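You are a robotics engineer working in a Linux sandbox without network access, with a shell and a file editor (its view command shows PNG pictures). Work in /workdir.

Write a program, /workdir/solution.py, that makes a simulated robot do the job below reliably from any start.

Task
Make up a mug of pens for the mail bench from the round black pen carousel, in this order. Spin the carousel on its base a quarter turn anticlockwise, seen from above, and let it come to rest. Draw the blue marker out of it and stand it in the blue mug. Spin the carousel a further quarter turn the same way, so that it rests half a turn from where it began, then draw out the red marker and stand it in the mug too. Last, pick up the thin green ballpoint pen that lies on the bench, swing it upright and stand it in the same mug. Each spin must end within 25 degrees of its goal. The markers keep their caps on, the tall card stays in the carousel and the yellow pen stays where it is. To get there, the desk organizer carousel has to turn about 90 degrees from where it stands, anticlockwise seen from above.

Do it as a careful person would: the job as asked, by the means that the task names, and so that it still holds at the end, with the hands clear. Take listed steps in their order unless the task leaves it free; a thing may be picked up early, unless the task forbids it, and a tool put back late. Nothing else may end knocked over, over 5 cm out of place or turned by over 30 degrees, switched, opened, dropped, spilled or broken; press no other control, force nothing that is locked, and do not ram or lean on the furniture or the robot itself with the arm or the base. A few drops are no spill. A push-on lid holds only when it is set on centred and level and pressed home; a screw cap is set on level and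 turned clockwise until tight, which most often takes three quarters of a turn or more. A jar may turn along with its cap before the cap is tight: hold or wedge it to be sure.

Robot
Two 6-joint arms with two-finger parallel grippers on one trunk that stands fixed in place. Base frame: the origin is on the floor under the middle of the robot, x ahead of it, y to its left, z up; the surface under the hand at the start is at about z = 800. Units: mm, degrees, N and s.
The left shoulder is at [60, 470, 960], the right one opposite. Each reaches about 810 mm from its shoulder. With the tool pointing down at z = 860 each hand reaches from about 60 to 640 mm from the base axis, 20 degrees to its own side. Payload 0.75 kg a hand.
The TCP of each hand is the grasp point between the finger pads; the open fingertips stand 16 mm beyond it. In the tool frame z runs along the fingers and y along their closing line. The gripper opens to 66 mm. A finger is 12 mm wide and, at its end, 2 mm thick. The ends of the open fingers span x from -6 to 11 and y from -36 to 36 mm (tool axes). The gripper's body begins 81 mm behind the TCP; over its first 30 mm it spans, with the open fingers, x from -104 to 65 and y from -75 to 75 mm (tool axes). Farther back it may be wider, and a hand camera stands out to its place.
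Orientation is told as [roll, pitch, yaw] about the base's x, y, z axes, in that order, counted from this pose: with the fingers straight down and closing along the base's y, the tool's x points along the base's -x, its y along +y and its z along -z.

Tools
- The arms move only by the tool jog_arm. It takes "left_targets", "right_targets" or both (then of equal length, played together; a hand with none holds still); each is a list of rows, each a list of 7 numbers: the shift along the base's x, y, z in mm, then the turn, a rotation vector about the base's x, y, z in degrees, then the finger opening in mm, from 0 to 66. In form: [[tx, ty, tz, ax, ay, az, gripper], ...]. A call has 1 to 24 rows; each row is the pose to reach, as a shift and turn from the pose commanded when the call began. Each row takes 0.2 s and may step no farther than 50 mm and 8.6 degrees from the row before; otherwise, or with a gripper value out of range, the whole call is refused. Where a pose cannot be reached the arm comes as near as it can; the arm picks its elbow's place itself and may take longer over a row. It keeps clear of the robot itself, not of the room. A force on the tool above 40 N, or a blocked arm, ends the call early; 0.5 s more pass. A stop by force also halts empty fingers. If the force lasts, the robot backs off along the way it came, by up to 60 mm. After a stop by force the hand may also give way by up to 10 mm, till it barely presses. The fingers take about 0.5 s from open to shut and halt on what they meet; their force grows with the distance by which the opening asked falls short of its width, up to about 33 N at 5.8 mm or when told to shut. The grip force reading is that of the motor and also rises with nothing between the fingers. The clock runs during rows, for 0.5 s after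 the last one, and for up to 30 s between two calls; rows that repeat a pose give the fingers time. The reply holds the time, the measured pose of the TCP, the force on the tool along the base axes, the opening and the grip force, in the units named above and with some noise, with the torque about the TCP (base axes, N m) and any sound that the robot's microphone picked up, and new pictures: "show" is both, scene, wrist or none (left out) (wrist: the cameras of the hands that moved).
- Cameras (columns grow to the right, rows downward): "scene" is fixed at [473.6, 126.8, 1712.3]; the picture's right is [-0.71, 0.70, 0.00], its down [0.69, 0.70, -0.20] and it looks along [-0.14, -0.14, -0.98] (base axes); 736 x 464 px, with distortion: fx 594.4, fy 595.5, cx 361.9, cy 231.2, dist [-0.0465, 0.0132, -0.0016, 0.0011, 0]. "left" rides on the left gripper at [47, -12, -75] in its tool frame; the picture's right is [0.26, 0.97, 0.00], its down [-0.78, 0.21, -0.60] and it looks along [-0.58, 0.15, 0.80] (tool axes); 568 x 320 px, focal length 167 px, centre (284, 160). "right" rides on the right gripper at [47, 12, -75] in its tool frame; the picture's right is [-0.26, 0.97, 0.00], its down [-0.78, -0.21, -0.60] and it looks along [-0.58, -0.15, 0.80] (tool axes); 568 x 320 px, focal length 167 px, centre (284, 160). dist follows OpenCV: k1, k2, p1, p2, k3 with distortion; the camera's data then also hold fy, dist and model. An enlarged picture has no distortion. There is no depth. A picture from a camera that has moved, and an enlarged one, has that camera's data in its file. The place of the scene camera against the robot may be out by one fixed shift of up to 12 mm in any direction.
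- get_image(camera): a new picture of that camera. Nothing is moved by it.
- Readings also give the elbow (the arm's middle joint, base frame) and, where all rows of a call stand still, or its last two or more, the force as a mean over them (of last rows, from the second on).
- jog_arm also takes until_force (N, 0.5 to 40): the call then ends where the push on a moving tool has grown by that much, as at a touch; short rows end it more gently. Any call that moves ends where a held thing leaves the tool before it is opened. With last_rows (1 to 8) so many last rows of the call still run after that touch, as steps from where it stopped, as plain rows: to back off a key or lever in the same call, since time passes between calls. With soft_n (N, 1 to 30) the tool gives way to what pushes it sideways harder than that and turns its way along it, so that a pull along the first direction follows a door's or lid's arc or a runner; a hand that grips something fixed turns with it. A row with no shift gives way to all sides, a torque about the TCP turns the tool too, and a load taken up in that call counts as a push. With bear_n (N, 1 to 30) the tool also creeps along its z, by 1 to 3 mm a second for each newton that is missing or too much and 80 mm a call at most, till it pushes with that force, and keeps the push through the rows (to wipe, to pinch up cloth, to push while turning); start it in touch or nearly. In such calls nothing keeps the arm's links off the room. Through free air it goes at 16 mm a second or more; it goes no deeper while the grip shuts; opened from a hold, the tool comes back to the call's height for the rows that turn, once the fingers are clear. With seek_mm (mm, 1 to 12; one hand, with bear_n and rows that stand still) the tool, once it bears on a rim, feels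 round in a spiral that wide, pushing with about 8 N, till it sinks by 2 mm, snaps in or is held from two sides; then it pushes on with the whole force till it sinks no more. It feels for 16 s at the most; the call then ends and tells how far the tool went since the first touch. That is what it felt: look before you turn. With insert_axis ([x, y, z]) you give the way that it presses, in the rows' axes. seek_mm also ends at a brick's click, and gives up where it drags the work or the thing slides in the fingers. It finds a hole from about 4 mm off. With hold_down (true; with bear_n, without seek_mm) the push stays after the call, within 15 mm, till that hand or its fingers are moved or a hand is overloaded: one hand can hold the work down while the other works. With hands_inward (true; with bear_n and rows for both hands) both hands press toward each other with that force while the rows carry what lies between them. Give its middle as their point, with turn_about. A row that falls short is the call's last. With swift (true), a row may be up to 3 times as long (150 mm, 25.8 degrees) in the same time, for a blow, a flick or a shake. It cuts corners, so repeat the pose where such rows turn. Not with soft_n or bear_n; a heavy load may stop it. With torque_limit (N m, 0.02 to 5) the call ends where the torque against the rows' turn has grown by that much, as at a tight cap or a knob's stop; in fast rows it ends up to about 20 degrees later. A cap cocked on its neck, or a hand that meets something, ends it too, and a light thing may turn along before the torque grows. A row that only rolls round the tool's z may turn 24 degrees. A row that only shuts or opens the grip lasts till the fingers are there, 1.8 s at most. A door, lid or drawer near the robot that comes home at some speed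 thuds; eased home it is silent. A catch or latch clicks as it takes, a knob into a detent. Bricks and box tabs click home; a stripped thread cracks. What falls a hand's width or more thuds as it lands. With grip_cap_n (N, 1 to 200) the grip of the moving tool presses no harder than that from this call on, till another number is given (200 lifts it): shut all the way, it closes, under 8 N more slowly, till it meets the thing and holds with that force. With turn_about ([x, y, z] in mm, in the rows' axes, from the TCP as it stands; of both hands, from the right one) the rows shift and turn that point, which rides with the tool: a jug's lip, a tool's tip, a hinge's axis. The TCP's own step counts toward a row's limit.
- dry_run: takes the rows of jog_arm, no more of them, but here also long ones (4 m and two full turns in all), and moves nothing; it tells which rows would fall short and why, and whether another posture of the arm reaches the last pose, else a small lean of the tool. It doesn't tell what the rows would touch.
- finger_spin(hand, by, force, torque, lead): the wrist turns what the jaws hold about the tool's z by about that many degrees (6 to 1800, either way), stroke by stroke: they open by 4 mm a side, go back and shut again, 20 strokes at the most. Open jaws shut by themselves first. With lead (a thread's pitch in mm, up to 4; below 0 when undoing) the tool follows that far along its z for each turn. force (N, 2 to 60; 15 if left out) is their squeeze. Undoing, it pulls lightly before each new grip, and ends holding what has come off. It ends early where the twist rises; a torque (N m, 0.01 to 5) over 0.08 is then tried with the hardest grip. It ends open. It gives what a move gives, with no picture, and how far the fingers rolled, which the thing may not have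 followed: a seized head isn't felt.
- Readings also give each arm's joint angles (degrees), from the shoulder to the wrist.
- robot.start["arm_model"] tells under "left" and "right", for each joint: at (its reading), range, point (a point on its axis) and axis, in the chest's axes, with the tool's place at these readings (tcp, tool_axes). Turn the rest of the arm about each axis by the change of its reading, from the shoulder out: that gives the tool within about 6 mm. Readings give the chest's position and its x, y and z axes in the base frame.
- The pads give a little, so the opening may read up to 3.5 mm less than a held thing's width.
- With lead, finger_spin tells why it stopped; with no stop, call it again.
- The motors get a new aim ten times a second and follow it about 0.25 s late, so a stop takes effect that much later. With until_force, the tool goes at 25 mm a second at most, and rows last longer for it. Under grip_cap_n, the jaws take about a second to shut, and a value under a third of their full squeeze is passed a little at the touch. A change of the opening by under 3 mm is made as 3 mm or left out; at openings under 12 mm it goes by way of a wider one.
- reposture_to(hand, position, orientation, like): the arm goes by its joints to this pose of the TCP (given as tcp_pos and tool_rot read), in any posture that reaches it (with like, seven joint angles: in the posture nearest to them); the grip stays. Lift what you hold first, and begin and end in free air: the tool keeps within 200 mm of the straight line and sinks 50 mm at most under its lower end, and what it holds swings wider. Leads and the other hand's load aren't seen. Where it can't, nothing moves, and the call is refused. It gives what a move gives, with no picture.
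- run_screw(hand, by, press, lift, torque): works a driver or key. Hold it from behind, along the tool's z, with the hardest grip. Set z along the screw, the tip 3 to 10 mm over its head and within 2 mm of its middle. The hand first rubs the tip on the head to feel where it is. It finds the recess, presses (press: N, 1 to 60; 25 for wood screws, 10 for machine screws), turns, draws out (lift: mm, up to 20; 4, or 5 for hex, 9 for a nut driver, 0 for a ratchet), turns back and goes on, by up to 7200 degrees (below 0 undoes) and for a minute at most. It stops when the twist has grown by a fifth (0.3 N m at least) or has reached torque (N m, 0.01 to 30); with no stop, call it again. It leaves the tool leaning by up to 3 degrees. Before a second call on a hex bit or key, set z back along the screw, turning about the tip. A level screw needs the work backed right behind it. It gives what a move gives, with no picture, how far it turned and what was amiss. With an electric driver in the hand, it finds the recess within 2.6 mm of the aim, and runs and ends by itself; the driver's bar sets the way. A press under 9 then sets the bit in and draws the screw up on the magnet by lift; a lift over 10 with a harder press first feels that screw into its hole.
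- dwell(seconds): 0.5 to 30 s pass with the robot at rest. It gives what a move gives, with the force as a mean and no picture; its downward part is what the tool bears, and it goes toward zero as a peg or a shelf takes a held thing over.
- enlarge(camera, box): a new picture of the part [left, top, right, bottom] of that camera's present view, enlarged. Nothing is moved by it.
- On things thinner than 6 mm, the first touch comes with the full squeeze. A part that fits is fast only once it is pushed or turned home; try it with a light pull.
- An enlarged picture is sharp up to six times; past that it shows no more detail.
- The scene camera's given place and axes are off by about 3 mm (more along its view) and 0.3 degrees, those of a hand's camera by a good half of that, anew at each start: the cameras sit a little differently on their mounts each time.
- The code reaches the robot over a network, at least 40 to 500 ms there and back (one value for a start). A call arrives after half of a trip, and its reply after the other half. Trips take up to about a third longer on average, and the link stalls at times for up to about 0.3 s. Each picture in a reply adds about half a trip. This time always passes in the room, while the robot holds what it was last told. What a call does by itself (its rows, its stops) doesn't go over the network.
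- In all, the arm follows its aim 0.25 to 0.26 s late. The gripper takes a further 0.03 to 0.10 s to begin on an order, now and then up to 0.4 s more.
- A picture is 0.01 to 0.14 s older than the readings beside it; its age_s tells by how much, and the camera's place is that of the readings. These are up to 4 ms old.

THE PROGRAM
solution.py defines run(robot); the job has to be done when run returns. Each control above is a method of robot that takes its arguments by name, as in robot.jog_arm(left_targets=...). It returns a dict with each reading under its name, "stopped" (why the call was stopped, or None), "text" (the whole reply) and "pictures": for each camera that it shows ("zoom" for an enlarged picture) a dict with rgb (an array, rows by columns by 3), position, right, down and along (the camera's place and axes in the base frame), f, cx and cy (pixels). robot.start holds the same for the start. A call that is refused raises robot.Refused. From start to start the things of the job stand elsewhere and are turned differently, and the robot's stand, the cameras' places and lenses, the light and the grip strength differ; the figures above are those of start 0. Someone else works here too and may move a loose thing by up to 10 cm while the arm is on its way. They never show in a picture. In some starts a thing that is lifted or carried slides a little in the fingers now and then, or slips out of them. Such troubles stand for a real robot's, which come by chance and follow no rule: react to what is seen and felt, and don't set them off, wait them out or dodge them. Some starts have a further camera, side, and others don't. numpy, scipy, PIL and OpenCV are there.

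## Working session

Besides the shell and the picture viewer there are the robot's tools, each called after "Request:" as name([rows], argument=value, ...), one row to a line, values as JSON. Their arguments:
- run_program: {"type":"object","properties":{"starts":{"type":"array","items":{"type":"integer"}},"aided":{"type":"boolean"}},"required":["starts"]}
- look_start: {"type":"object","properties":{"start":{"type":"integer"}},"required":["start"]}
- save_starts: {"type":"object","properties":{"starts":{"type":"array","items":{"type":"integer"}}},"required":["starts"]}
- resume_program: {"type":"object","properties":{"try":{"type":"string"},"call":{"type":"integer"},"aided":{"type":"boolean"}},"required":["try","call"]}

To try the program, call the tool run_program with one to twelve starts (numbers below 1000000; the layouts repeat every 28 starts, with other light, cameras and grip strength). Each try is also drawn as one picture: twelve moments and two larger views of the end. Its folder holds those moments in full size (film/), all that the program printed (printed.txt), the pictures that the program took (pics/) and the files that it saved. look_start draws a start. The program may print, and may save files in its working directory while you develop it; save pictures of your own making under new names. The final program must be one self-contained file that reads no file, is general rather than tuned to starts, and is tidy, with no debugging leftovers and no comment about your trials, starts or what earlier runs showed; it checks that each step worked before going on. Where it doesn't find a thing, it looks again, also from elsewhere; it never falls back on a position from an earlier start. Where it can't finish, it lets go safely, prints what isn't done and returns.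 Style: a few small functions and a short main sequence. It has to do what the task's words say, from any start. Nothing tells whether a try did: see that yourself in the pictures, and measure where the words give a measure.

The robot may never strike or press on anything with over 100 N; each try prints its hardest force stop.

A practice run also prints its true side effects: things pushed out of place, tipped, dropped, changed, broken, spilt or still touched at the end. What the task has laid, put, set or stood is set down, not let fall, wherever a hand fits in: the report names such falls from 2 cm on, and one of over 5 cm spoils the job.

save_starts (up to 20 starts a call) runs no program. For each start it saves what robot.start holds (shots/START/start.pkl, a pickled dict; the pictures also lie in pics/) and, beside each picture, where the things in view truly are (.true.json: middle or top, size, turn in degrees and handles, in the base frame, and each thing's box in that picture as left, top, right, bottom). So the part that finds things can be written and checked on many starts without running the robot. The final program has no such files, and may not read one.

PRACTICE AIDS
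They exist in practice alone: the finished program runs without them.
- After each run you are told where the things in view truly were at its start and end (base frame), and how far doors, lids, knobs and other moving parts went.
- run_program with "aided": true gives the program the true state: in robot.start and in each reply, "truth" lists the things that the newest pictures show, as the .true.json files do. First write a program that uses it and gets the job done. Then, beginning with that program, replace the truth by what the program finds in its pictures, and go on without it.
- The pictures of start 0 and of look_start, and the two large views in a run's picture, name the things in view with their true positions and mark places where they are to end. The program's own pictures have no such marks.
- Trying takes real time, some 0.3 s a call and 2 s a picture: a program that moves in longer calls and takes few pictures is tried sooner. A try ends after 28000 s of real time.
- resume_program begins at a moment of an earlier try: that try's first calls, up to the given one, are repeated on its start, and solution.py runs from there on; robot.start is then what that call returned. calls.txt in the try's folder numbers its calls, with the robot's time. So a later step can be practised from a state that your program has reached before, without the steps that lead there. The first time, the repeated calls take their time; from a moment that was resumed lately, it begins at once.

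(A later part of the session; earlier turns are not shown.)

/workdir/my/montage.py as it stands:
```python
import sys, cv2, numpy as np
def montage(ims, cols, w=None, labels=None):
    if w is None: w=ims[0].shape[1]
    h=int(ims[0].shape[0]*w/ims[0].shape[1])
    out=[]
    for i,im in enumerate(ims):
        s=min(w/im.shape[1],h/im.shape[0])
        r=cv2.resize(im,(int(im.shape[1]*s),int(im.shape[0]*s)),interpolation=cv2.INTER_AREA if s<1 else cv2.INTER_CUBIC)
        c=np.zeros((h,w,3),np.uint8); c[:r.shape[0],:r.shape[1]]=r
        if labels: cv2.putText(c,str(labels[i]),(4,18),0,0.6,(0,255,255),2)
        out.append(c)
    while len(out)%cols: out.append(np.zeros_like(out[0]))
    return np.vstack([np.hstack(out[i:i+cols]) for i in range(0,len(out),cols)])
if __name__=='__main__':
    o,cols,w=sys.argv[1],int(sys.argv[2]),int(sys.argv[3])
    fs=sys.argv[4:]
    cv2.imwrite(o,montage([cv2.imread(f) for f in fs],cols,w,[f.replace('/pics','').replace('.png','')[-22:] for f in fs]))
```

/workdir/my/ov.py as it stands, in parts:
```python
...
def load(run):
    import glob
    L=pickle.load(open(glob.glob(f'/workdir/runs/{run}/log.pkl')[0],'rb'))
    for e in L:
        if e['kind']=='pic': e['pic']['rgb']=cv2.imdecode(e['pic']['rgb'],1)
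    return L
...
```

```bash
cd /workdir; cat my/dev.py my/mk.sh my/pr.sh my/ov.py my/replay.py; ls; ls my
```

```text
# ================= development wrapper =================
import pickle as _pickle, traceback as _tb, sys as _sys
np.set_printoptions(precision=1, suppress=True, linewidth=200)
_SUM = []; _LOG = []; _S = {'truth': {}, 'n': 0, 'calls': 0}
def _true_rods(truth):
    out = []
    pens = [t for t in truth if t['name'] == 'marker pen']; caps = [t for t in truth if t['name'] == 'marker cap']
    for c in caps:
        for p in pens:
            v = np.array(c['centre']) - p['centre']
            if abs(np.linalg.norm(v) - 87) < 2 and abs(wrap(c['yaw'] - p['yaw'])) < 6:
                u = unit(v); out.append(('marker', np.array(p['centre']) - 88 * u, u))
    for t in truth:
        if t['name'] == 'mug' and 'top' in t: out.append(('mug', np.array(t['top']) - 7 * UP, UP))
        if t['name'] == 'desk organizer': out.append(('carousel', np.array(t['centre']) - 10 * UP, UP))
        if t['name'] == 'ballpoint pen': out.append(('pen', np.array(t['centre']), np.array([t['yaw'], t['tilt'], t['foot_top_z'][0]])))
    return out
class _Robot:
    def __init__(s, r): s._r = r; s.start = r.start; s.Refused = r.Refused; _S['truth'] = r.start.get('truth', [])
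    def __getattr__(s, name):
        def call(**kw):
            rep = getattr(s._r, name)(**kw); _S['calls'] += 1
            if 'truth' in rep: _S['truth'] = rep['truth']
            if 'time_s' in rep: _S['state'] = {k: v for k, v in rep.items() if k not in ('pictures', 'truth')}
            if name == 'enlarge':
                p = dict(rep['pictures']['zoom']); p['rgb'] = cv2.imencode('.png', p['rgb'])[1]
                _LOG.append(dict(kind='pic', call=_S['calls'], cam=kw['camera'], pic=p, truth=_S['truth'], state=_S.get('state'))); _S['cam'] = kw['camera']
            if name == 'jog_arm':
                side = 'left' if 'left_targets' in kw else 'right'
                _LOG.append(dict(kind='jog', call=_S['calls'], side=side, state=_S['state'], truth=_S['truth']))
                f = np.linalg.norm(rep[side + '_force'])
                notes = [l for l in rep['text'].split('\n') if not l.startswith(('left_', 'right_', 'chest', 'time_s', 'left joints allow', 'right joints allow', 'head pan', 'stops so far'))]
                if rep['stopped'] or f > 33 or notes or 'bear_n' in kw: print(f"  [{_S['calls']}] jog {side} f={f:.0f}", notes, np.array(rep[side + '_tcp_pos']) - _S.get('last' + side, 0) if 'bear_n' in kw else '')
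                _S['last' + side] = np.array(rep[side + '_tcp_pos'])
            return rep
        return call
_fit = fit
_vi = View.__init__
def _vinit(s, p): _vi(s, p); s.call = _S['calls']
View.__init__ = _vinit
def fit(views, guesses, *a, **k):
    rod, score = _fit(views, guesses, *a, **k)
    kind = rod.shape.name.split()[-1]; mid = rod.point(rod.shape.length / 2)
    c = [t for t in _true_rods(_S['truth']) if t[0] == kind]; msg = ''
    if c and kind == 'pen':
        t = min(c, key=lambda t: np.linalg.norm(t[1] - mid)); d = level(t[2][0]) * np.cos(np.radians(t[2][1])); zz = np.sin(np.radians(t[2][1])) * UP
        u = max([d + zz, d - zz, -d + zz, -d - zz], key=lambda u: u @ rod.up)
        msg = f"| mid err {mid - t[1]} foot err {rod.foot - t[1] + 70 * u} true yaw,tilt,z {t[2]} az {azimuth_of(rod.up):.0f}"
    elif c:
        t = min(c, key=lambda t: np.linalg.norm(t[1] + t[2] * rod.shape.length / 2 - mid))
        msg = f"| foot err {rod.foot - t[1]} top err {rod.point(0) - t[1] - rod.shape.length * t[2]}"
    who = _sys._getframe(1).f_code.co_name
    print(f"  [{_S['calls']}] {who:13s} {_S.get('cam'):5s} {rod.shape.name:11s} s={score:.2f} foot {rod.foot} up% {100 * rod.up} {msg}")
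    _LOG.append(dict(kind='fit', call=_S['calls'], who=who, shape=(rod.shape.name, rod.shape.length, rod.shape.radius, [tuple(b) for b in rod.shape.bands], rod.shape.taper), foot=rod.foot, up=rod.up, score=score,
                     cams=[(v.eye, v.axes) for v in views], pics=[v.call for v in views], mean=(guesses.foot.mean(0), unit(guesses.up.mean(0)))))
    return rod, score
def _show(tag):
    print(f"  [{_S['calls']}] t={_S.get('state', {}).get('time_s')} {tag}", *[f"\n        {t[0]} {t[1]} {100 * t[2] if t[0] != 'pen' else t[2]}" for t in _true_rods(_S['truth']) if t[0] != 'carousel' and t[1][1] > -60 and tag.startswith(('>let_go', '<let_go', '<grasp', '<transfer'))])
def _wrap(name):
    f = globals()[name]
    def g(*a, **k):
        if not name.startswith('plan'): _show('>' + name)
        r = f(*a, **k)
        if name == 'plan_route': print('       route', a[0].left.pose()[0], '->', r[0], r[1][:, 2] * 100, '->', a[1])
        elif name.startswith('plan'): print('      ', [(x.foot, 100 * x.up) if isinstance(x, Rod) else x if np.isscalar(x) else round(float(azimuth_of(x))) for x in r])
        if name == 'grasp': print('       gap', _S['state']['left_finger_gap'], 'tcp', _S['state']['left_tcp_pos'], 'J', _S['state']['left_joint angles'])
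        if name in ('let_go', 'grasp'): _show('<' + name)
        return r
    globals()[name] = g
for _n in ('push_round', 'draw_marker', 'pick_pen', 'grasp', 'stand_in_mug', 'let_go', 'plan_draw', 'plan_pick', 'plan_stand', 'survey_mug', 'plan_route'): _wrap(_n)
_se = slid_to_end
def slid_to_end(view, rod):
    r = _se(view, rod); print(f"       slid by {(r.foot - rod.foot) @ rod.up:.1f}"); return r
_ca = carousel_angle
def carousel_angle(*a):
    r = _ca(*a); print(f"  [{_S['calls']}] angle {r:.0f} true", [t['now'] for t in _S['truth'] if 'now' in t and 'carousel' in t['name']]); return r
_run = run
def run(robot):
    try: _run(_Robot(robot))
    except Exception: print(_tb.format_exc())
    print('\n'.join(_SUM + [' ' * 200] * 8))
    _pickle.dump(_LOG, open('log.pkl', 'wb'))
#!/bin/bash
cd /workdir; cat my/core_a.py my/core_b.py > my/sol.py
if [ "$1" = final ]; then cp my/sol.py solution.py; else cat my/sol.py my/dev.py > solution.py; fi
python3 -m pyflakes my/sol.py 2>/dev/null; python3 -c "import solution"; wc -l my/sol.py
#!/bin/bash
grep -v "genexpr\|^ *$\|scene carousel" /workdir/runs/$1/printed.txt | cut -c1-${2:-200}
import sys,pickle; sys.path.insert(0,'/workdir/my')
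from sol import *
from montage import montage
def load(run):
    import glob
    L=pickle.load(open(glob.glob(f'/workdir/runs/{run}/log.pkl')[0],'rb'))
    for e in L:
        if e['kind']=='pic': e['pic']['rgb']=cv2.imdecode(e['pic']['rgb'],1)
    return L
def shape_of(e): n,l,r,b,*t=e['shape']; return Shape(n,l,r,tuple(Band(*x) for x in b),*t)
def draw(im,view,rod,col):
    r=Rod(rod.shape,rod.foot[None],rod.up[None])
    for b in rod.shape.bands:
        px=view.pixels(outline(r,b,view.eye))[0]-0.5
        cv2.polylines(im,[np.round(np.clip(px,-3000,3000)*16).astype(np.int32)],True,col,1,cv2.LINE_AA,4)
if __name__=='__main__':
    L=load(sys.argv[1]); calls=[int(a) for a in sys.argv[3:]]; ims=[];labels=[]
    for e in L:
        if e['kind']=='pic' and (e['call'] in calls or not calls):
            im=e['pic']['rgb'][...,::-1].copy(); v=View(e['pic']); lab=f"{e['call']} {e['cam']}"
            for f in L:
                if f['kind']=='fit' and e['call'] in f.get('pics',[f['call']]):
                    v.eye,v.axes=f['cams'][f.get('pics',[f['call']]).index(e['call'])]; draw(im,v,Rod(shape_of(f),f['foot'],f['up']),(0,255,255)); lab+=f" {f['score']:.2f}"
            ims.append(im); labels.append(lab)
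    cols=int(sys.argv[2]); ims[0]=cv2.copyMakeBorder(ims[0],0,max(0,int(ims[0].shape[1]*0.62)-ims[0].shape[0]),0,0,0)
    cv2.imwrite('/tmp/ov.png',montage(ims,cols,1800//cols,labels))
import sys,pickle,glob; sys.path.insert(0,'/workdir/my')
import sol
from sol import *
from ov import load, shape_of
np.set_printoptions(precision=1,suppress=True,linewidth=200)
def true_rods(truth):
    out=[]
    pens=[t for t in truth if t['name']=='marker pen']; caps=[t for t in truth if t['name']=='marker cap']
    for c in caps:
        for p in pens:
            v=np.array(c['centre'])-p['centre']
            if abs(np.linalg.norm(v)-87)<2 and abs(wrap(c['yaw']-p['yaw']))<6: u=unit(v); out.append(('marker',np.array(p['centre'])-88*u,u))
    for t in truth:
        if t['name']=='mug' and 'handles' in t: out.append(('mug',(np.array(t['centre'])-17.5*level(t['yaw']))*(1,1,0)+BENCH*UP,UP))
        if t['name']=='ballpoint pen':
            u=level(t['yaw'])*np.cos(np.radians(t['tilt']))+np.sin(np.radians(t['tilt']))*UP
            out.append(('pen',np.array(t['centre']),u))
    return out
def cases(who,pat='010'):
    for f in sorted(glob.glob(f'/workdir/runs/{pat}*/log.pkl')):
        run=f.split('/')[-2]; L=load(run); P={e['call']:e for e in L if e['kind']=='pic'}; mug=None; bel=None; scene=None
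        for e in L:
            if e['kind']=='pic':
                m=[t for t in true_rods(e['truth']) if t[0]=='mug']
                if m: mug=m[0][1]
            if e['kind']=='fit':
                if e['who']=='find' and e['shape'][0]=='mug': bel=e['foot']*(1,1,0)+BENCH*UP
                if e['who']==who: yield run,e,[P[c] for c in e['pics']],mug,bel
def register(view,mug,shape):
    seen,score=sol.fit([view],guesses_near(Rod(shape,mug,UP),20,3))
    mug=Rod(shape,mug,UP)
    rays=[unit(rod.point(0)-view.eye) for rod in (mug,seen)]
    ratio=np.linalg.norm(seen.point(0)-view.eye)/np.linalg.norm(mug.point(0)-view.eye)
    axes=Rotation.align_vectors([rays[0],UP],[rays[1],seen.up],[100,1])[0].as_matrix()
    view.corrected(axes,mug.point(0)-axes@seen.point(0)); return ratio,score,(axes@seen.up)@unit(rays[0]*(1,1,0))
my
pics
runs
shots
solution.py
start0
a.png
b.png
base.py
c.png
core_a.py
core_a_v1.py
core_b.py
core_b_v1.py
d.png
dev.py
kin.py
lib.py
mk.sh
montage.py
mugset.pkl
mugset.py
o1.txt
o2.txt
ov.py
p1.py
p2.py
p3.py
pr.sh
replay.py
sol.py
stats.py
t_aim.py
t_base.py
t_mug.py
t_pen.py
t_reg.py
t_sight.py
tab.py
test_a.py
test_b.py
test_plan.py
tri.py
```

```bash
cd /workdir; my/pr.sh 015_start43 220; ls runs/015_start43 runs/015_start43/film | head -50
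```

```text
  [6] angle 1 true [0.0]
  [6] t=6.1 >push_round
  [9] angle 1 true [0.0]
  [17] angle 63 true [62.7]
  [25] angle 88 true [87.5]
  [25] t=37.9 >survey_mug
  [26] find          scene mug         s=0.40 foot [435.3 130.7 800. ] up% [  0.   0. 100.] | foot err [-14.7   0.7   0. ] top err [-14.7   0.7   0. ]
  [27] find          scene mug         s=0.35 foot [435.6 125.4 800. ] up% [  0.   0. 100.] | foot err [-14.4  -4.6   0. ] top err [-14.4  -4.6   0. ]
  [28] find          side  mug         s=0.62 foot [446.1 126.  800. ] up% [  0.   0. 100.] | foot err [-3.9 -4.   0. ] top err [-3.9 -4.   0. ]
  [29] find          side  mug         s=0.51 foot [446.8 122.  800. ] up% [  0.   0. 100.] | foot err [-3.2 -8.   0. ] top err [-3.2 -8.   0. ]
  [32] view_of_mug   right mug         s=0.87 foot [461.3 112.2 800.7] up% [ 4.5  5.3 99.8] | foot err [ 11.3 -17.8   0.7] top err [ 15.6 -12.8   0.5]
  [34] view_of_mug   right mug         s=0.83 foot [451.9 125.1 775.4] up% [ 7.2 11.5 99.1] | foot err [  1.9  -4.9 -24.6] top err [  8.7   6.1 -25.5]
  [38] angle 89 true [87.5]
  [39] find_in_cup   scene blue marker s=0.81 foot [431.7 -25.5 826. ] up% [  0.2   2.3 100. ] | foot err [-11.3  -9.5   0. ] top err [-10.9  -4.9  -0.1]
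  [39] t=48.7 >draw_marker
       [(array([163.1,   0. ,  76.1]), array([-90.6,  -0. , -42.3])), -35]
       route [ 260.6  479.8 1133.9] -> [ 353.6  160.3 1058.3] [ 57.7 -14.1 -80.4] -> [ 376.8   13.  1035.6]
  [43] aim           left  blue marker s=0.84 foot [433.8 -23.2 828.5] up% [  2.4  -0.3 100. ] | foot err [-9.2 -7.2  2.5] top err [-4.4 -7.9  2.4]
  [46] aim           left  blue marker s=0.84 foot [432.6 -22.  827.1] up% [ 4.6 -1.4 99.9] | foot err [-10.4  -6.    1.1] top err [-1.2 -8.8  0.9]
  [47] t=61.7 >grasp
       gap 15.1 tcp [441.5, -24.6, 1007.3] J [58.9, 24.5, 0.0, 86.9, -69.5, 22.4, 80.2]
  [48] t=63.5 <grasp 
        marker [443. -16. 826.] [  0.   0. 100.] 
        marker [621. -54. 826.] [  0.   0. 100.] 
        mug [450. 130. 800.] [  0.   0. 100.] 
        pen [331. 165. 805.] [131.   0. 800.]
  [49] t=67.0 >stand_in_mug
       [(array([434. , 120.4, 812. ]), array([28.4,  3.6, 95.8])), 0]
       route [ 444.   -28.8 1189.3] -> [ 470.8  135.3 1189.1] [ 78.2 -22.1 -58.3] -> [ 491.4  127.6 1185.5]
  [54] view_of_mug   right mug         s=0.89 foot [464.  113.8 800.2] up% [ 4.1  4.5 99.8] | foot err [ 14.  -16.2   0.2] top err [ 17.9 -12.    0.1]
  [56] view_of_mug   right mug         s=0.86 foot [449.4 125.2 779.4] up% [ 5.1  5.4 99.7] | foot err [ -0.6  -4.8 -20.6] top err [  4.2   0.4 -20.9]
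  [56] sight_held_rod right blue marker s=0.66 foot [ 437.1  119.5 1013. ] up% [21.9  1.3 97.6] | foot err [-3.7 -8.4  4.8] top err [-12.6 -10.4   7.1]
  [62] view_of_mug   right mug         s=0.88 foot [461.5 112.8 800. ] up% [ 5.7  4.6 99.7] | foot err [ 11.5 -17.2   0. ] top err [ 17.  -12.8  -0.2]
  [64] view_of_mug   right mug         s=0.84 foot [450.4 124.8 776.9] up% [ 6.5  8.4 99.4] | foot err [  0.4  -5.2 -23.1] top err [  6.6   2.8 -23.7]
  [64] sight_held_rod right blue marker s=0.68 foot [450.4 124.9 926.9] up% [26.7  4.  96.3] | foot err [ 4.8 -4.   5.1] top err [-6.3 -7.4  8.7]
  [68] view_of_mug   right mug         s=0.88 foot [461.5 112.6 800.1] up% [ 5.7  4.5 99.7] | foot err [ 11.5 -17.4   0.1] top err [ 16.9 -13.1  -0.2]
  [70] view_of_mug   right mug         s=0.84 foot [451.  125.5 775.8] up% [ 7.3  9.5 99.3] | foot err [  1.   -4.5 -24.2] top err [  8.    4.4 -24.9]
  [70] sight_held_rod right blue marker s=0.68 foot [439.8 122.1 922.7] up% [27.7  2.5 96. ] | foot err [ 5.1 -1.9  5.5] top err [-6.  -8.4  9.4]
  [78] jog left f=10 [] [  1.2   0.1 -11.7]
  [78] t=111.6 >let_go 
        marker [429.8 125.  809.5] [34.3  5.7 93.8] 
        marker [621. -54. 826.] [  0.   0. 100.] 
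        mug [450. 130. 800.] [  0.   0. 100.] 
        pen [331. 165. 805.] [131.   0. 800.]
  [80] t=116.1 <let_go 
        marker [424.7 130.  810.5] [51.4  0.  85.7] 
        marker [621. -54. 826.] [  0.   0. 100.] 
        mug [450. 130. 800.] [  0.   0. 100.] 
        pen [331. 165. 805.] [131.   0. 800.]
       route [ 455.   128.  1084.8] -> [ 333.6  337.7 1118.7] [ 52.1  -0.7 -85.4] -> [ 260.  480. 1130.]
  [84] t=125.2 >survey_mug
  [85] find          scene mug         s=0.39 foot [435.2 130.7 800. ] up% [  0.   0. 100.] | foot err [-14.8   0.7   0. ] top err [-14.8   0.7   0. ]
  [86] find          scene mug         s=0.34 foot [435.5 125.4 800. ] up% [  0.   0. 100.] | foot err [-14.5  -4.6   0. ] top err [-14.5  -4.6   0. ]
  [87] find          side  mug         s=0.62 foot [446.1 126.  800. ] up% [  0.   0. 100.] | foot err [-3.9 -4.   0. ] top err [-3.9 -4.   0. ]
  [88] find          side  mug         s=0.51 foot [446.7 121.1 800. ] up% [  0.   0. 100.] | foot err [-3.3 -8.9  0. ] top err [-3.3 -8.9  0. ]
  [91] view_of_mug   right mug         s=0.84 foot [462.4 112.2 801. ] up% [ 2.3  5.3 99.8] | foot err [ 12.4 -17.8   1. ] top err [ 14.6 -12.8   0.9]
  [93] view_of_mug   right mug         s=0.77 foot [451.9 126.4 774.2] up% [ 7.7 10.5 99.1] | foot err [  1.9  -3.6 -25.8] top err [  9.2   6.4 -26.6]
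  [93] survey_mug    right blue marker s=0.56 foot [419.2 120.7 807. ] up% [50.4 -0.1 86.4] | foot err [-5.6 -9.3 -3.5] top err [-7.7 -9.5 -2.3]
  [97] angle 91 true [87.5]
  [97] t=135.8 >push_round
  [101] angle 91 true [87.5]
  [109] angle 155 true [155.3]
  [117] angle 181 true [183.2]
  [117] t=166.8 >survey_mug
  [118] find          scene mug         s=0.39 foot [435.2 130.7 800. ] up% [  0.   0. 100.] | foot err [-14.8   0.7   0. ] top err [-14.8   0.7   0. ]
  [119] find          scene mug         s=0.34 foot [435.4 124.2 800. ] up% [  0.   0. 100.] | foot err [-14.6  -5.8   0. ] top err [-14.6  -5.8   0. ]
  [120] find          side  mug         s=0.63 foot [446.1 126.  800. ] up% [  0.   0. 100.] | foot err [-3.9 -4.   0. ] top err [-3.9 -4.   0. ]
  [121] find          side  mug         s=0.51 foot [446.7 121.6 800. ] up% [  0.   0. 100.] | foot err [-3.3 -8.4  0. ] top err [-3.3 -8.4  0. ]
  [124] view_of_mug   right mug         s=0.83 foot [462.  111.5 800.3] up% [ 3.1  6.6 99.7] | foot err [ 12.  -18.5   0.3] top err [ 15.  -12.2   0.1]
  [126] view_of_mug   right mug         s=0.78 foot [452.1 127.6 773.8] up% [ 8.2  9.4 99.2] | foot err [  2.1  -2.4 -26.2] top err [  9.8   6.6 -26.9]
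  [126] survey_mug    right blue marker s=0.52 foot [417.6 120.6 807. ] up% [50.9  0.6 86.1] | foot err [-7.1 -9.4 -3.5] top err [-8.3 -8.3 -2.8]
  [130] angle 181 true [183.2]
  [131] find_in_cup   scene red marker  s=0.76 foot [493.4  -5.2 826. ] up% [-4.   4.5 99.8] 
  [131] t=178.2 >draw_marker
       [(array([179.5,   0. ,  65.3]), array([-94. ,  -0. , -34.2])), -70]
       route [ 258.   484.1 1134.8] -> [ 338.9  327.1 1114.1] [ 46.5 -74.6 -47.7] -> [ 463.9   65.4 1040.9]
  [135] aim           left  red marker  s=0.82 foot [490.7  -3.  819.3] up% [  1.9  -1.1 100. ] | foot err [ -4.3 -11.   -6.7] top err [ -0.5 -13.3  -6.8]
  [137] aim           left  red marker  s=0.68 foot [487.5   3.4 815.8] up% [ 3.4 -3.7 99.9] | foot err [ -7.5  -4.6 -10.2] top err [ -0.8 -12.  -10.5]
  [138] t=192.0 >grasp
       gap 15.6 tcp [499.5, -1.5, 1007.0] J [38.4, 29.6, 0.0, 81.5, 81.2, 29.2, -91.9]
  [139] t=198.4 <grasp 
        marker [481.9   3.9 827.6] [10.4  4.6 99.4] 
        marker [424.7 130.  810.5] [51.4  0.  85.7] 
        mug [450. 130. 800.] [  0.   0. 100.] 
        pen [331. 165. 805.] [131.   0. 800.]
  [140] t=202.1 >stand_in_mug
       [(array([440.4, 139.6, 812. ]), array([16.1,  0.3, 98.7])), -2]
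       route [ 498.4   -8.3 1209.9] -> [ 436.2  355.4 1209.8] [ 83.4 -29.9 -46.3] -> [ 474.3  131.1 1201.5]
  [144] view_of_mug   right mug         s=0.85 foot [463.9 113.7 799.5] up% [ 4.6  5.4 99.7] | foot err [ 13.9 -16.3  -0.5] top err [ 18.3 -11.2  -0.7]
  [146] view_of_mug   right mug         s=0.80 foot [449.8 124.5 780.1] up% [ 4.2  5.3 99.8] | foot err [ -0.2  -5.5 -19.9] top err [  3.8  -0.4 -20.1]
  [146] sight_held_rod right red marker  s=0.70 foot [ 417.1  125.2 1022.6] up% [17.3  0.5 98.5] | foot err [ -7.8 -12.8   4.3] top err [-7.6 -9.6  4.3]
  [150] view_of_mug   right mug         s=0.84 foot [462.6 112.4 800.5] up% [ 3.8  5.4 99.8] | foot err [ 12.6 -17.6   0.5] top err [ 16.2 -12.4   0.3]
  [152] view_of_mug   right mug         s=0.79 foot [450.7 126.4 777.4] up% [ 6.1  7.1 99.6] | foot err [  0.7  -3.6 -22.6] top err [  6.4   3.1 -23. ]
  [152] sight_held_rod right red marker  s=0.70 foot [445.5 133.  924.1] up% [14.4 -1.4 98.9] | foot err [ -8.3 -12.    7.1] top err [ -9.4 -12.5   7.3]
  [160] jog left f=8 [] [  0.2  -0.4 -12.4]
  [160] t=239.9 >let_go 
        marker [449.9 151.  808.1] [16.1  1.1 98.7] 
        marker [424.7 130.  810.5] [51.4  0.  85.7] 
        mug [450. 130. 800.] [  0.   0. 100.] 
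        pen [331. 165. 805.] [131.   0. 800.]
  [162] t=244.6 <let_go 
        marker [449.9 153.  808.8] [23.9 -6.8 96.9] 
        marker [424.7 130.  810.5] [51.4  0.  85.7] 
        mug [450. 130. 800.] [  0.   0. 100.] 
        pen [331. 165. 805.] [131.   0. 800.]
       route [ 437.4  143.3 1085.1] -> [ 392.7  228.6 1090.7] [ 75.8  -1.7 -65.1] -> [ 260.  480. 1130.]
  [166] t=253.9 >survey_mug
  [167] find          scene mug         s=0.38 foot [346.4 495.2 800. ] up% [  0.   0. 100.] | foot err [-103.6  365.2    0. ] top err [-103.6  365.2    0. ]
  [168] find          scene mug         s=0.29 foot [346.4 488.5 800. ] up% [  0.   0. 100.] | foot err [-103.6  358.5    0. ] top err [-103.6  358.5    0. ]
  [169] find          side  mug         s=0.56 foot [446.1 125.5 800. ] up% [  0.   0. 100.] | foot err [-3.9 -4.5  0. ] top err [-3.9 -4.5  0. ]
  [170] find          side  mug         s=0.47 foot [446.8 121.1 800. ] up% [  0.   0. 100.] | foot err [-3.2 -8.9  0. ] top err [-3.2 -8.9  0. ]
  [173] view_of_mug   right mug         s=0.84 foot [461.4 111.8 801.4] up% [ 2.4  5.5 99.8] | foot err [ 11.4 -18.2   1.4] top err [ 13.7 -13.    1.2]
  [175] view_of_mug   right mug         s=0.78 foot [453.3 128.1 773.6] up% [ 7.8  9.2 99.3] | foot err [  3.3  -1.9 -26.4] top err [ 10.6   6.8 -27.1]
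  [175] survey_mug    right blue marker s=0.43 foot [415.5 118.9 807. ] up% [52.   1.  85.4] | foot err [ -9.3 -11.1  -3.5] top err [-8.2 -9.1 -4.2]
  [175] survey_mug    right red marker  s=0.56 foot [447.8 142.3 807. ] up% [23.  -5.4 97.2] | foot err [ -2.1 -10.8  -1.8] top err [-4.1 -7.9 -1.1]
  [176] t=265.3 >survey_mug
  [177] find          scene mug         s=0.37 foot [589.4 189.1 800. ] up% [  0.   0. 100.] | foot err [139.4  59.1   0. ] top err [139.4  59.1   0. ]
  [178] find          scene mug         s=0.28 foot [589.8 190.9 800. ] up% [  0.   0. 100.] | foot err [139.8  60.9   0. ] top err [139.8  60.9   0. ]
  [179] find          side  mug         s=0.55 foot [446.2 125.5 800. ] up% [  0.   0. 100.] | foot err [-3.8 -4.5  0. ] top err [-3.8 -4.5  0. ]
  [180] find          side  mug         s=0.47 foot [447.6 121.1 800. ] up% [  0.   0. 100.] | foot err [-2.4 -8.9  0. ] top err [-2.4 -8.9  0. ]
  [183] view_of_mug   right mug         s=0.83 foot [461.9 111.8 800.9] up% [ 2.4  5.6 99.8] | foot err [ 11.9 -18.2   0.9] top err [ 14.2 -12.8   0.7]
  [185] view_of_mug   right mug         s=0.78 foot [451.5 127.1 774.5] up% [ 8.   8.4 99.3] | foot err [  1.5  -2.9 -25.5] top err [  9.1   5.1 -26.1]
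  [185] survey_mug    right blue marker s=0.42 foot [416.6 117.5 807. ] up% [51.4  2.1 85.8] | foot err [ -8.1 -12.5  -3.5] top err [-8.3 -8.3 -3.5]
  [185] survey_mug    right red marker  s=0.54 foot [447.1 142.6 807. ] up% [23.4 -5.7 97.1] | foot err [ -2.8 -10.4  -1.8] top err [-3.9 -8.1 -1.3]
  [187] find          scene green pen   s=0.69 foot [275.4 207.6 805. ] up% [ 65.5 -75.6   0. ] | mid err [ -9.8 -10.3   0. ] foot err [ -9.7 -10.2   0. ] true yaw,tilt,z [131.   0. 800.] az -49
  [188] find          scene green pen   s=0.79 foot [276.4 206.7 805. ] up% [ 65.7 -75.3   0. ] | mid err [ -8.6 -11.    0. ] foot err [ -8.7 -11.1   0. ] true yaw,tilt,z [131.   0. 800.] az -49
  [188] t=276.6 >pick_pen
       [(array([368.5, 101.3, 805. ]), array([-65.7,  75.3,  -0. ])), (array([107.8,   0. ,  49.8]), array([-94.6,  -0. , -32.6])), 16]
       route [ 258.2  486.7 1134.3] -> [281.1 366.5 976.6] [ 28.4  -7.9 -95.6] -> [275.8 207.4 883.2]
  [193] aim           left  green pen   s=0.72 foot [396.6  89.6 805. ] up% [-66.   75.1   0. ] | mid err [ 19.4 -22.8   0. ] foot err [ 19.7 -22.6   0. ] true yaw,tilt,z [131.   0. 800.] az 131
       slid by 23.0
  [196] aim           left  green pen   s=0.72 foot [381.3 103.7 805. ] up% [-65.8  75.3   0. ] | mid err [ 4.3 -8.6  0. ] foot err [ 4.4 -8.5  0. ] true yaw,tilt,z [131.   0. 800.] az 131
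       slid by 2.0
  [198] jog left f=10 [] [ 2.8 -2.7 -9.8]
  [198] t=299.8 >grasp
       gap 8.3 tcp [305.5, 192.9, 817.7] J [48.4, 11.6, 0.0, 130.2, 0.6, 19.0, -164.7]
  [199] t=301.6 <grasp 
        marker [449.9 153.  808.8] [23.9 -6.8 96.9] 
        marker [424.7 130.  810.5] [51.4  0.  85.7] 
        mug [450. 130. 800.] [  0.   0. 100.] 
        pen [340. 172. 806.] [147.   6. 800.]
  [200] t=304.1 >stand_in_mug
       [(array([431.9, 136.6, 812. ]), array([13. ,  3. , 99.1])), -7]
       route [301.9 196.2 883. ] -> [ 218.3  404.2 1061.1] [ 85.3 -21.1 -47.7] -> [ 443.3  133.9 1131.6]
  [205] view_of_mug   right mug         s=0.84 foot [463.7 112.8 799.9] up% [ 3.8  5.9 99.8] | foot err [ 13.7 -17.2  -0.1] top err [ 17.4 -11.6  -0.3]
  [207] view_of_mug   right mug         s=0.79 foot [451.9 127.5 775.8] up% [ 6.7  7.3 99.5] | foot err [  1.9  -2.5 -24.2] top err [  8.2   4.5 -24.7]
  [207] sight_held_rod right green pen   s=0.77 foot [ 420.2  120.  1012.4] up% [17.4  1.2 98.5] | mid err [-13.7 -17.2   2.4] foot err [-12.5 -18.9   2.1] true yaw,tilt,z [  -4.   79. 1009.] az 4
  [212] view_of_mug   right mug         s=0.84 foot [462.9 112.4 799.6] up% [ 5.   5.7 99.7] | foot err [ 12.9 -17.6  -0.4] top err [ 17.6 -12.2  -0.7]
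  [214] view_of_mug   right mug         s=0.77 foot [451.5 126.7 775. ] up% [ 7.1  8.  99.4] | foot err [  1.5  -3.3 -25. ] top err [  8.3   4.2 -25.5]
  [214] sight_held_rod right green pen   s=0.73 foot [449.4 138.8 922. ] up% [ 9.3 -1.1 99.6] | mid err [ -8.1 -12.    0.7] foot err [ -4.8 -10.7   0.3] true yaw,tilt,z [  3.  82. 920.] az -7
  [218] view_of_mug   right mug         s=0.83 foot [462.9 112.7 800.1] up% [ 3.5  5.  99.8] | foot err [ 12.9 -17.3   0.1] top err [ 16.2 -12.6  -0.1]
  [220] view_of_mug   right mug         s=0.78 foot [452.1 127.8 774.3] up% [ 7.9  9.4 99.2] | foot err [  2.1  -2.2 -25.7] top err [  9.6   6.7 -26.5]
  [220] sight_held_rod right green pen   s=0.73 foot [440.8 129.6 920.2] up% [11.6  1.3 99.3] | mid err [ -7.1 -11.5   0.7] foot err [-3.4 -9.2  0.1] true yaw,tilt,z [ 15.  80. 919.] az 6
  [225] jog left f=8 [] [  1.1  -1.  -21.6]
  [225] t=352.8 >let_go 
        marker [451.8 150.  809.2] [21.8 -4.6 97.5] 
        marker [424.7 130.  810.5] [51.4  0.  85.7] 
        mug [450. 130. 800.] [  0.   0. 100.] 
        pen [451. 151. 877.] [ 18.  80. 807.]
  [227] t=357.1 <let_go 
        marker [451.8 151.  809.3] [21.8 -5.7 97.4] 
        marker [424.7 131.  810.5] [51.4 -1.1 85.7] 
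        mug [450. 130. 800.] [  0.   0. 100.] 
        pen [454. 151. 876.] [ 13.  77. 807.]
       route [ 388.3  153.6 1034.3] -> [ 318.1  310.6 1060.1] [ 46.7  -1.9 -88.4] -> [ 260.  480. 1130.]
  [231] t=366.5 >survey_mug
  [232] find          scene mug         s=0.39 foot [435.5 132.1 800. ] up% [  0.   0. 100.] | foot err [-14.5   2.1   0. ] top err [-14.5   2.1   0. ]
  [233] find          scene mug         s=0.33 foot [436.7 127.4 800. ] up% [  0.   0. 100.] | foot err [-13.3  -2.6   0. ] top err [-13.3  -2.6   0. ]
  [234] find          side  mug         s=0.56 foot [446.  125.5 800. ] up% [  0.   0. 100.] | foot err [-4.  -4.5  0. ] top err [-4.  -4.5  0. ]
  [235] find          side  mug         s=0.48 foot [446.8 121.  800. ] up% [  0.   0. 100.] | foot err [-3.2 -9.   0. ] top err [-3.2 -9.   0. ]
  [238] view_of_mug   right mug         s=0.83 foot [461.3 111.7 801.1] up% [ 2.4  5.6 99.8] | foot err [ 11.3 -18.3   1.1] top err [ 13.6 -13.    1. ]
  [240] view_of_mug   right mug         s=0.77 foot [452.3 127.4 774.6] up% [ 7.3  8.6 99.4] | foot err [  2.3  -2.6 -25.4] top err [  9.2   5.6 -26. ]
  [240] survey_mug    right blue marker s=0.44 foot [417.8 120.3 807. ] up% [51.  -0.1 86. ] | foot err [ -6.9 -10.7  -3.5] top err [-7.9 -8.7 -3. ]
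  [240] survey_mug    right red marker  s=0.53 foot [449.9 142.1 807. ] up% [20.9 -5.6 97.6] | foot err [-2.  -9.  -2.3] top err [-3.8 -8.7 -1.8]
  [240] survey_mug    right green pen   s=0.64 foot [431.7 137.5 807. ] up% [24.8  6.3 96.7] | mid err [-5.  -9.1 -1.3] foot err [ -7.  -10.   -0.8] true yaw,tilt,z [ 13.  77. 807.] az 14
  [244] angle 181 true [176.0]
Done: the carousel is half a turn round, and both markers and the green pen stand in the mug.
runs/015_start43:
calls.txt
film
film.png
log.pkl
pics
printed.txt
solution.py

runs/015_start43/film:
00_0s.png
01_25s.png
02_43s.png
03_67s.png
04_89s.png
05_112s.png
06_132s.png
07_167s.png
08_209s.png
09_261s.png
10_311s.png
11_379s.png
```

```bash
cd /workdir; cat > my/car.py <<'E'
import sys,pickle; sys.path.insert(0,'/workdir/my')
from sol import *
from ov import load
np.set_printoptions(precision=1,suppress=True,linewidth=220)
L=load(sys.argv[1]); a,b=int(sys.argv[2]),int(sys.argv[3])
for e in L:
    if e['kind'] in('jog','pic') and a<=e['call']<=b:
        t=e['truth']; c=[x for x in t if 'carousel' in x['name'] and 'now' in x]; o=[x for x in t if x['name']=='desk organizer']
        s=e['state']; side=e.get('side','left')
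        print(e['call'],e['kind'],e.get('side',e.get('cam')),np.array(s[side+'_tcp_pos']),np.array(s[side+'_tool_rot']),'F',np.array(s[side+'_force']),'gap',s[side+'_finger_gap'],[x['now'] for x in c],[(np.array(x['centre']),x['yaw']) for x in o])
E
OMP_NUM_THREADS=1 python3 my/car.py 015_start43 125 146
```

```text
125 jog right [ 237.  -132.4 1022.7] [  1.1 -38.8  60.8] F [ 0.1  4.5 -6.9] gap 65.8 [183.2] [(array([530., -80., 810.]), 90.0)]
126 pic right [ 258.3  484.2 1134.9] [ -0.7 -20.3   0.3] F [ 8.7 -0.2  6.6] gap 31.2 [183.2] [(array([530., -80., 810.]), 90.0)]
127 jog right [ 261.9 -400.6 1106.9] [ -0.4 -20.4  10.4] F [ 0.3  3.6 -9.2] gap 65.8 [183.2] []
128 pic scene [ 258.3  484.2 1134.9] [ -0.7 -20.3   0.3] F [ 7.8 -1.3  5.8] gap 31.2 [183.2] []
129 pic scene [ 258.3  484.2 1134.9] [ -0.7 -20.3   0.3] F [ 7.8 -1.3  5.8] gap 31.2 [183.2] []
130 pic scene [ 258.3  484.2 1134.9] [ -0.7 -20.3   0.3] F [ 7.8 -1.3  5.8] gap 31.2 [183.2] []
131 pic scene [ 258.3  484.2 1134.9] [ -0.7 -20.3   0.3] F [ 7.8 -1.3  5.8] gap 31.2 [183.2] []
132 jog left [ 258.   484.1 1134.8] [ -0.8 -20.3   0.4] F [ 7.9 -1.8  5.6] gap 46.0 [183.2] []
133 jog left [ 336.1  327.9 1116.6] [  1.1 -61.6 -58.6] F [-0.3 -1.4  6. ] gap 46.0 [183.2] []
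134 jog left [ 461.9   67.1 1032.6] [ -2.7 -69.5 -67.9] F [-10.3  10.8   0.5] gap 46.0 [183.2] [(array([530., -80., 810.]), 90.0)]
135 pic left [ 461.9   67.1 1032.6] [ -2.7 -69.5 -67.9] F [-10.3  10.8   0.5] gap 46.0 [183.2] [(array([530., -80., 810.]), 90.0)]
136 jog left [ 487.6   15.8 1021.6] [ -1.9 -69.1 -68.3] F [-11.7  11.8   0.4] gap 46.0 [183.2] [(array([530., -80., 810.]), 90.0)]
137 pic left [ 487.6   15.8 1021.6] [ -1.9 -69.1 -68.3] F [-11.7  11.8   0.4] gap 46.0 [183.2] [(array([530., -80., 810.]), 90.0)]
138 jog left [ 494.8   -3.9 1006.3] [ -2.5 -67.3 -67.9] F [-12.2  12.1   1.3] gap 46.0 [183.2] [(array([530., -80., 810.]), 90.0)]
139 jog left [ 499.5   -1.5 1007. ] [ -3.1 -67.4 -66.6] F [-8.5  8.5  3. ] gap 15.6 [185.5] [(array([523., -80., 810.]), 89.0)]
140 jog left [ 498.4   -8.3 1209.9] [ -2.8 -67.3 -67.4] F [-20.6  16.3 -13.2] gap 13.0 [176.0] [(array([514., -80., 810.]), 91.0)]
141 jog left [ 439.8  354.8 1209.9] [ -1.1 -62.  -18.8] F [11.5 -4.1  6.3] gap 13.0 [176.0] []
142 jog left [ 468.   130.4 1203.8] [  1.1 -61.2  -3.1] F [-9.4 15.2 -9.5] gap 13.0 [176.0] [(array([514., -80., 810.]), 91.0)]
143 jog right [132.9 -12.6 970.5] [ -0.8 -55.7  32.8] F [  2.8 -14.6   0.7] gap 65.8 [176.0] [(array([514., -80., 810.]), 91.0)]
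144 pic right [ 468.   130.3 1203.9] [  1.1 -61.2  -3.1] F [ -8.9  15.  -10.6] gap 13.0 [176.0] [(array([514., -80., 810.]), 91.0)]
145 jog right [ 232.4 -132.6 1024. ] [  1.2 -38.7  60.8] F [-0.2  4.5 -7.4] gap 65.8 [176.0] [(array([514., -80., 810.]), 91.0)]
146 pic right [ 468.   130.2 1203.9] [  1.1 -61.2  -3.1] F [ -8.4  15.4 -10.5] gap 13.0 [176.0] [(array([514., -80., 810.]), 91.0)]
```

```bash
cd /workdir; cat > /tmp/g.py <<'E'
import sys; sys.path.insert(0,'/workdir/my')
from ov import *
L=load('015_start43'); ims=[];labs=[]
for e in L:
    if e['kind']=='pic' and e['call'] in (131,135,137,130,244,43):
        im=e['pic']['rgb'][...,::-1].astype(float)/255
        ims.append((255*im**0.5).astype(np.uint8)); labs.append(str(e['call']))
cv2.imwrite('/tmp/ov.png',montage(ims,3,600,labs))
E
OMP_NUM_THREADS=1 python3 /tmp/g.py; cat shots/3/pics/*scene*.true.json | head -150 | tr -d ' \n' | cut -c1-3000
```

```text
{"time_s":0.0,"things":[{"name":"deskorganizercarousel","centre":[558.0,-31.0,900.0],"moves":"turns","axis":[0.0,0.0,1.0],"pivot":[530.0,-30.0,820.0],"now":0.0,"shut_open":[0.0,360.0],"box":[171,231,425,469]},{"name":"markerpen","centre":[590.0,60.0,914.0],"size":[17.0,17.0,176.0],"yaw":180.0,"tilt":0,"foot_top_z":[826.0,1002.0],"box":[375,397,393,415]},{"name":"mug","top":[402.0,252.0,807.0],"size":[51.0,51.0],"yaw":-55.0},{"name":"markerpen","centre":[560.0,-120.0,914.0],"size":[17.0,17.0,176.0],"yaw":180.0,"tilt":0,"foot_top_z":[826.0,1002.0],"box":[203,373,231,410]},{"name":"ballpointpen","centre":[315.0,90.0,805.0],"size":[140.0,10.0,10.0],"yaw":78.0,"tilt":0,"foot_top_z":[800.0,810.0],"box":[345,275,435,292]},{"name":"ratechart","centre":[499.0,-30.0,999.0],"size":[70.0,2.0,350.0],"yaw":90.0,"tilt":9,"foot_top_z":[826.0,1172.0],"box":[237,214,328,290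]},{"name":"ballpointpen","centre":[297.0,-105.0,805.0],"size":[140.0,10.0,10.0],"yaw":-180.0,"tilt":0,"foot_top_z":[800.0,810.0]},{"name":"markercap","centre":[560.0,-120.0,1001.0],"size":[19.0,19.0,50.0],"yaw":180.0,"tilt":0,"foot_top_z":[976.0,1026.0],"box":[191,339,219,380]},{"name":"mug","centre":[412.0,237.0,847.0],"size":[116.0,78.0,95.0],"yaw":-55.0,"tilt":0,"foot_top_z":[800.0,895.0],"handles":[[443.0,194.0,855.0]],"box":[470,268,548,352]},{"name":"deskorganizer","centre":[530.0,-30.0,810.0],"size":[330.0,330.0,20.0],"yaw":90.0,"tilt":0,"foot_top_z":[800.0,820.0],"box":[176,309,437,469]},{"name":"markercap","centre":[590.0,60.0,1001.0],"size":[19.0,19.0,50.0],"yaw":180.0,"tilt":0,"foot_top_z":[976.0,1026.0],"box":[375,361,396,403]},{"name":"parcel","centre":[600.0,-290.0,830.0],"size":[140.0,100.0,60.0],"yaw":-94.0,"tilt":0,"foot_top_z":[800.0,860.0],"box":[12,415,161,468]},{"name":"mailbenchmiddledrawer","centre":[441.0,0.0,675.0],"handles":[[248.0,0.0,675.0]],"moves":"slides","axis":[-1.0,0.0,0.0],"now":0.0,"shut_open":[0.0,357.0]},{"name":"clippedreport","centre":[590.0,310.0,801.0],"size":[140.0,200.0,3.0],"yaw":-180.0,"tilt":0,"foot_top_z":[800.0,803.0],"box":[490,400,665,469]},{"name":"envelope","centre":[370.0,-500.0,801.0],"size":[165.0,92.0,1.0],"yaw":90.0,"tilt":0,"foot_top_z":[800.0,801.0],"box":[-14,297,62,351]}]}
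```

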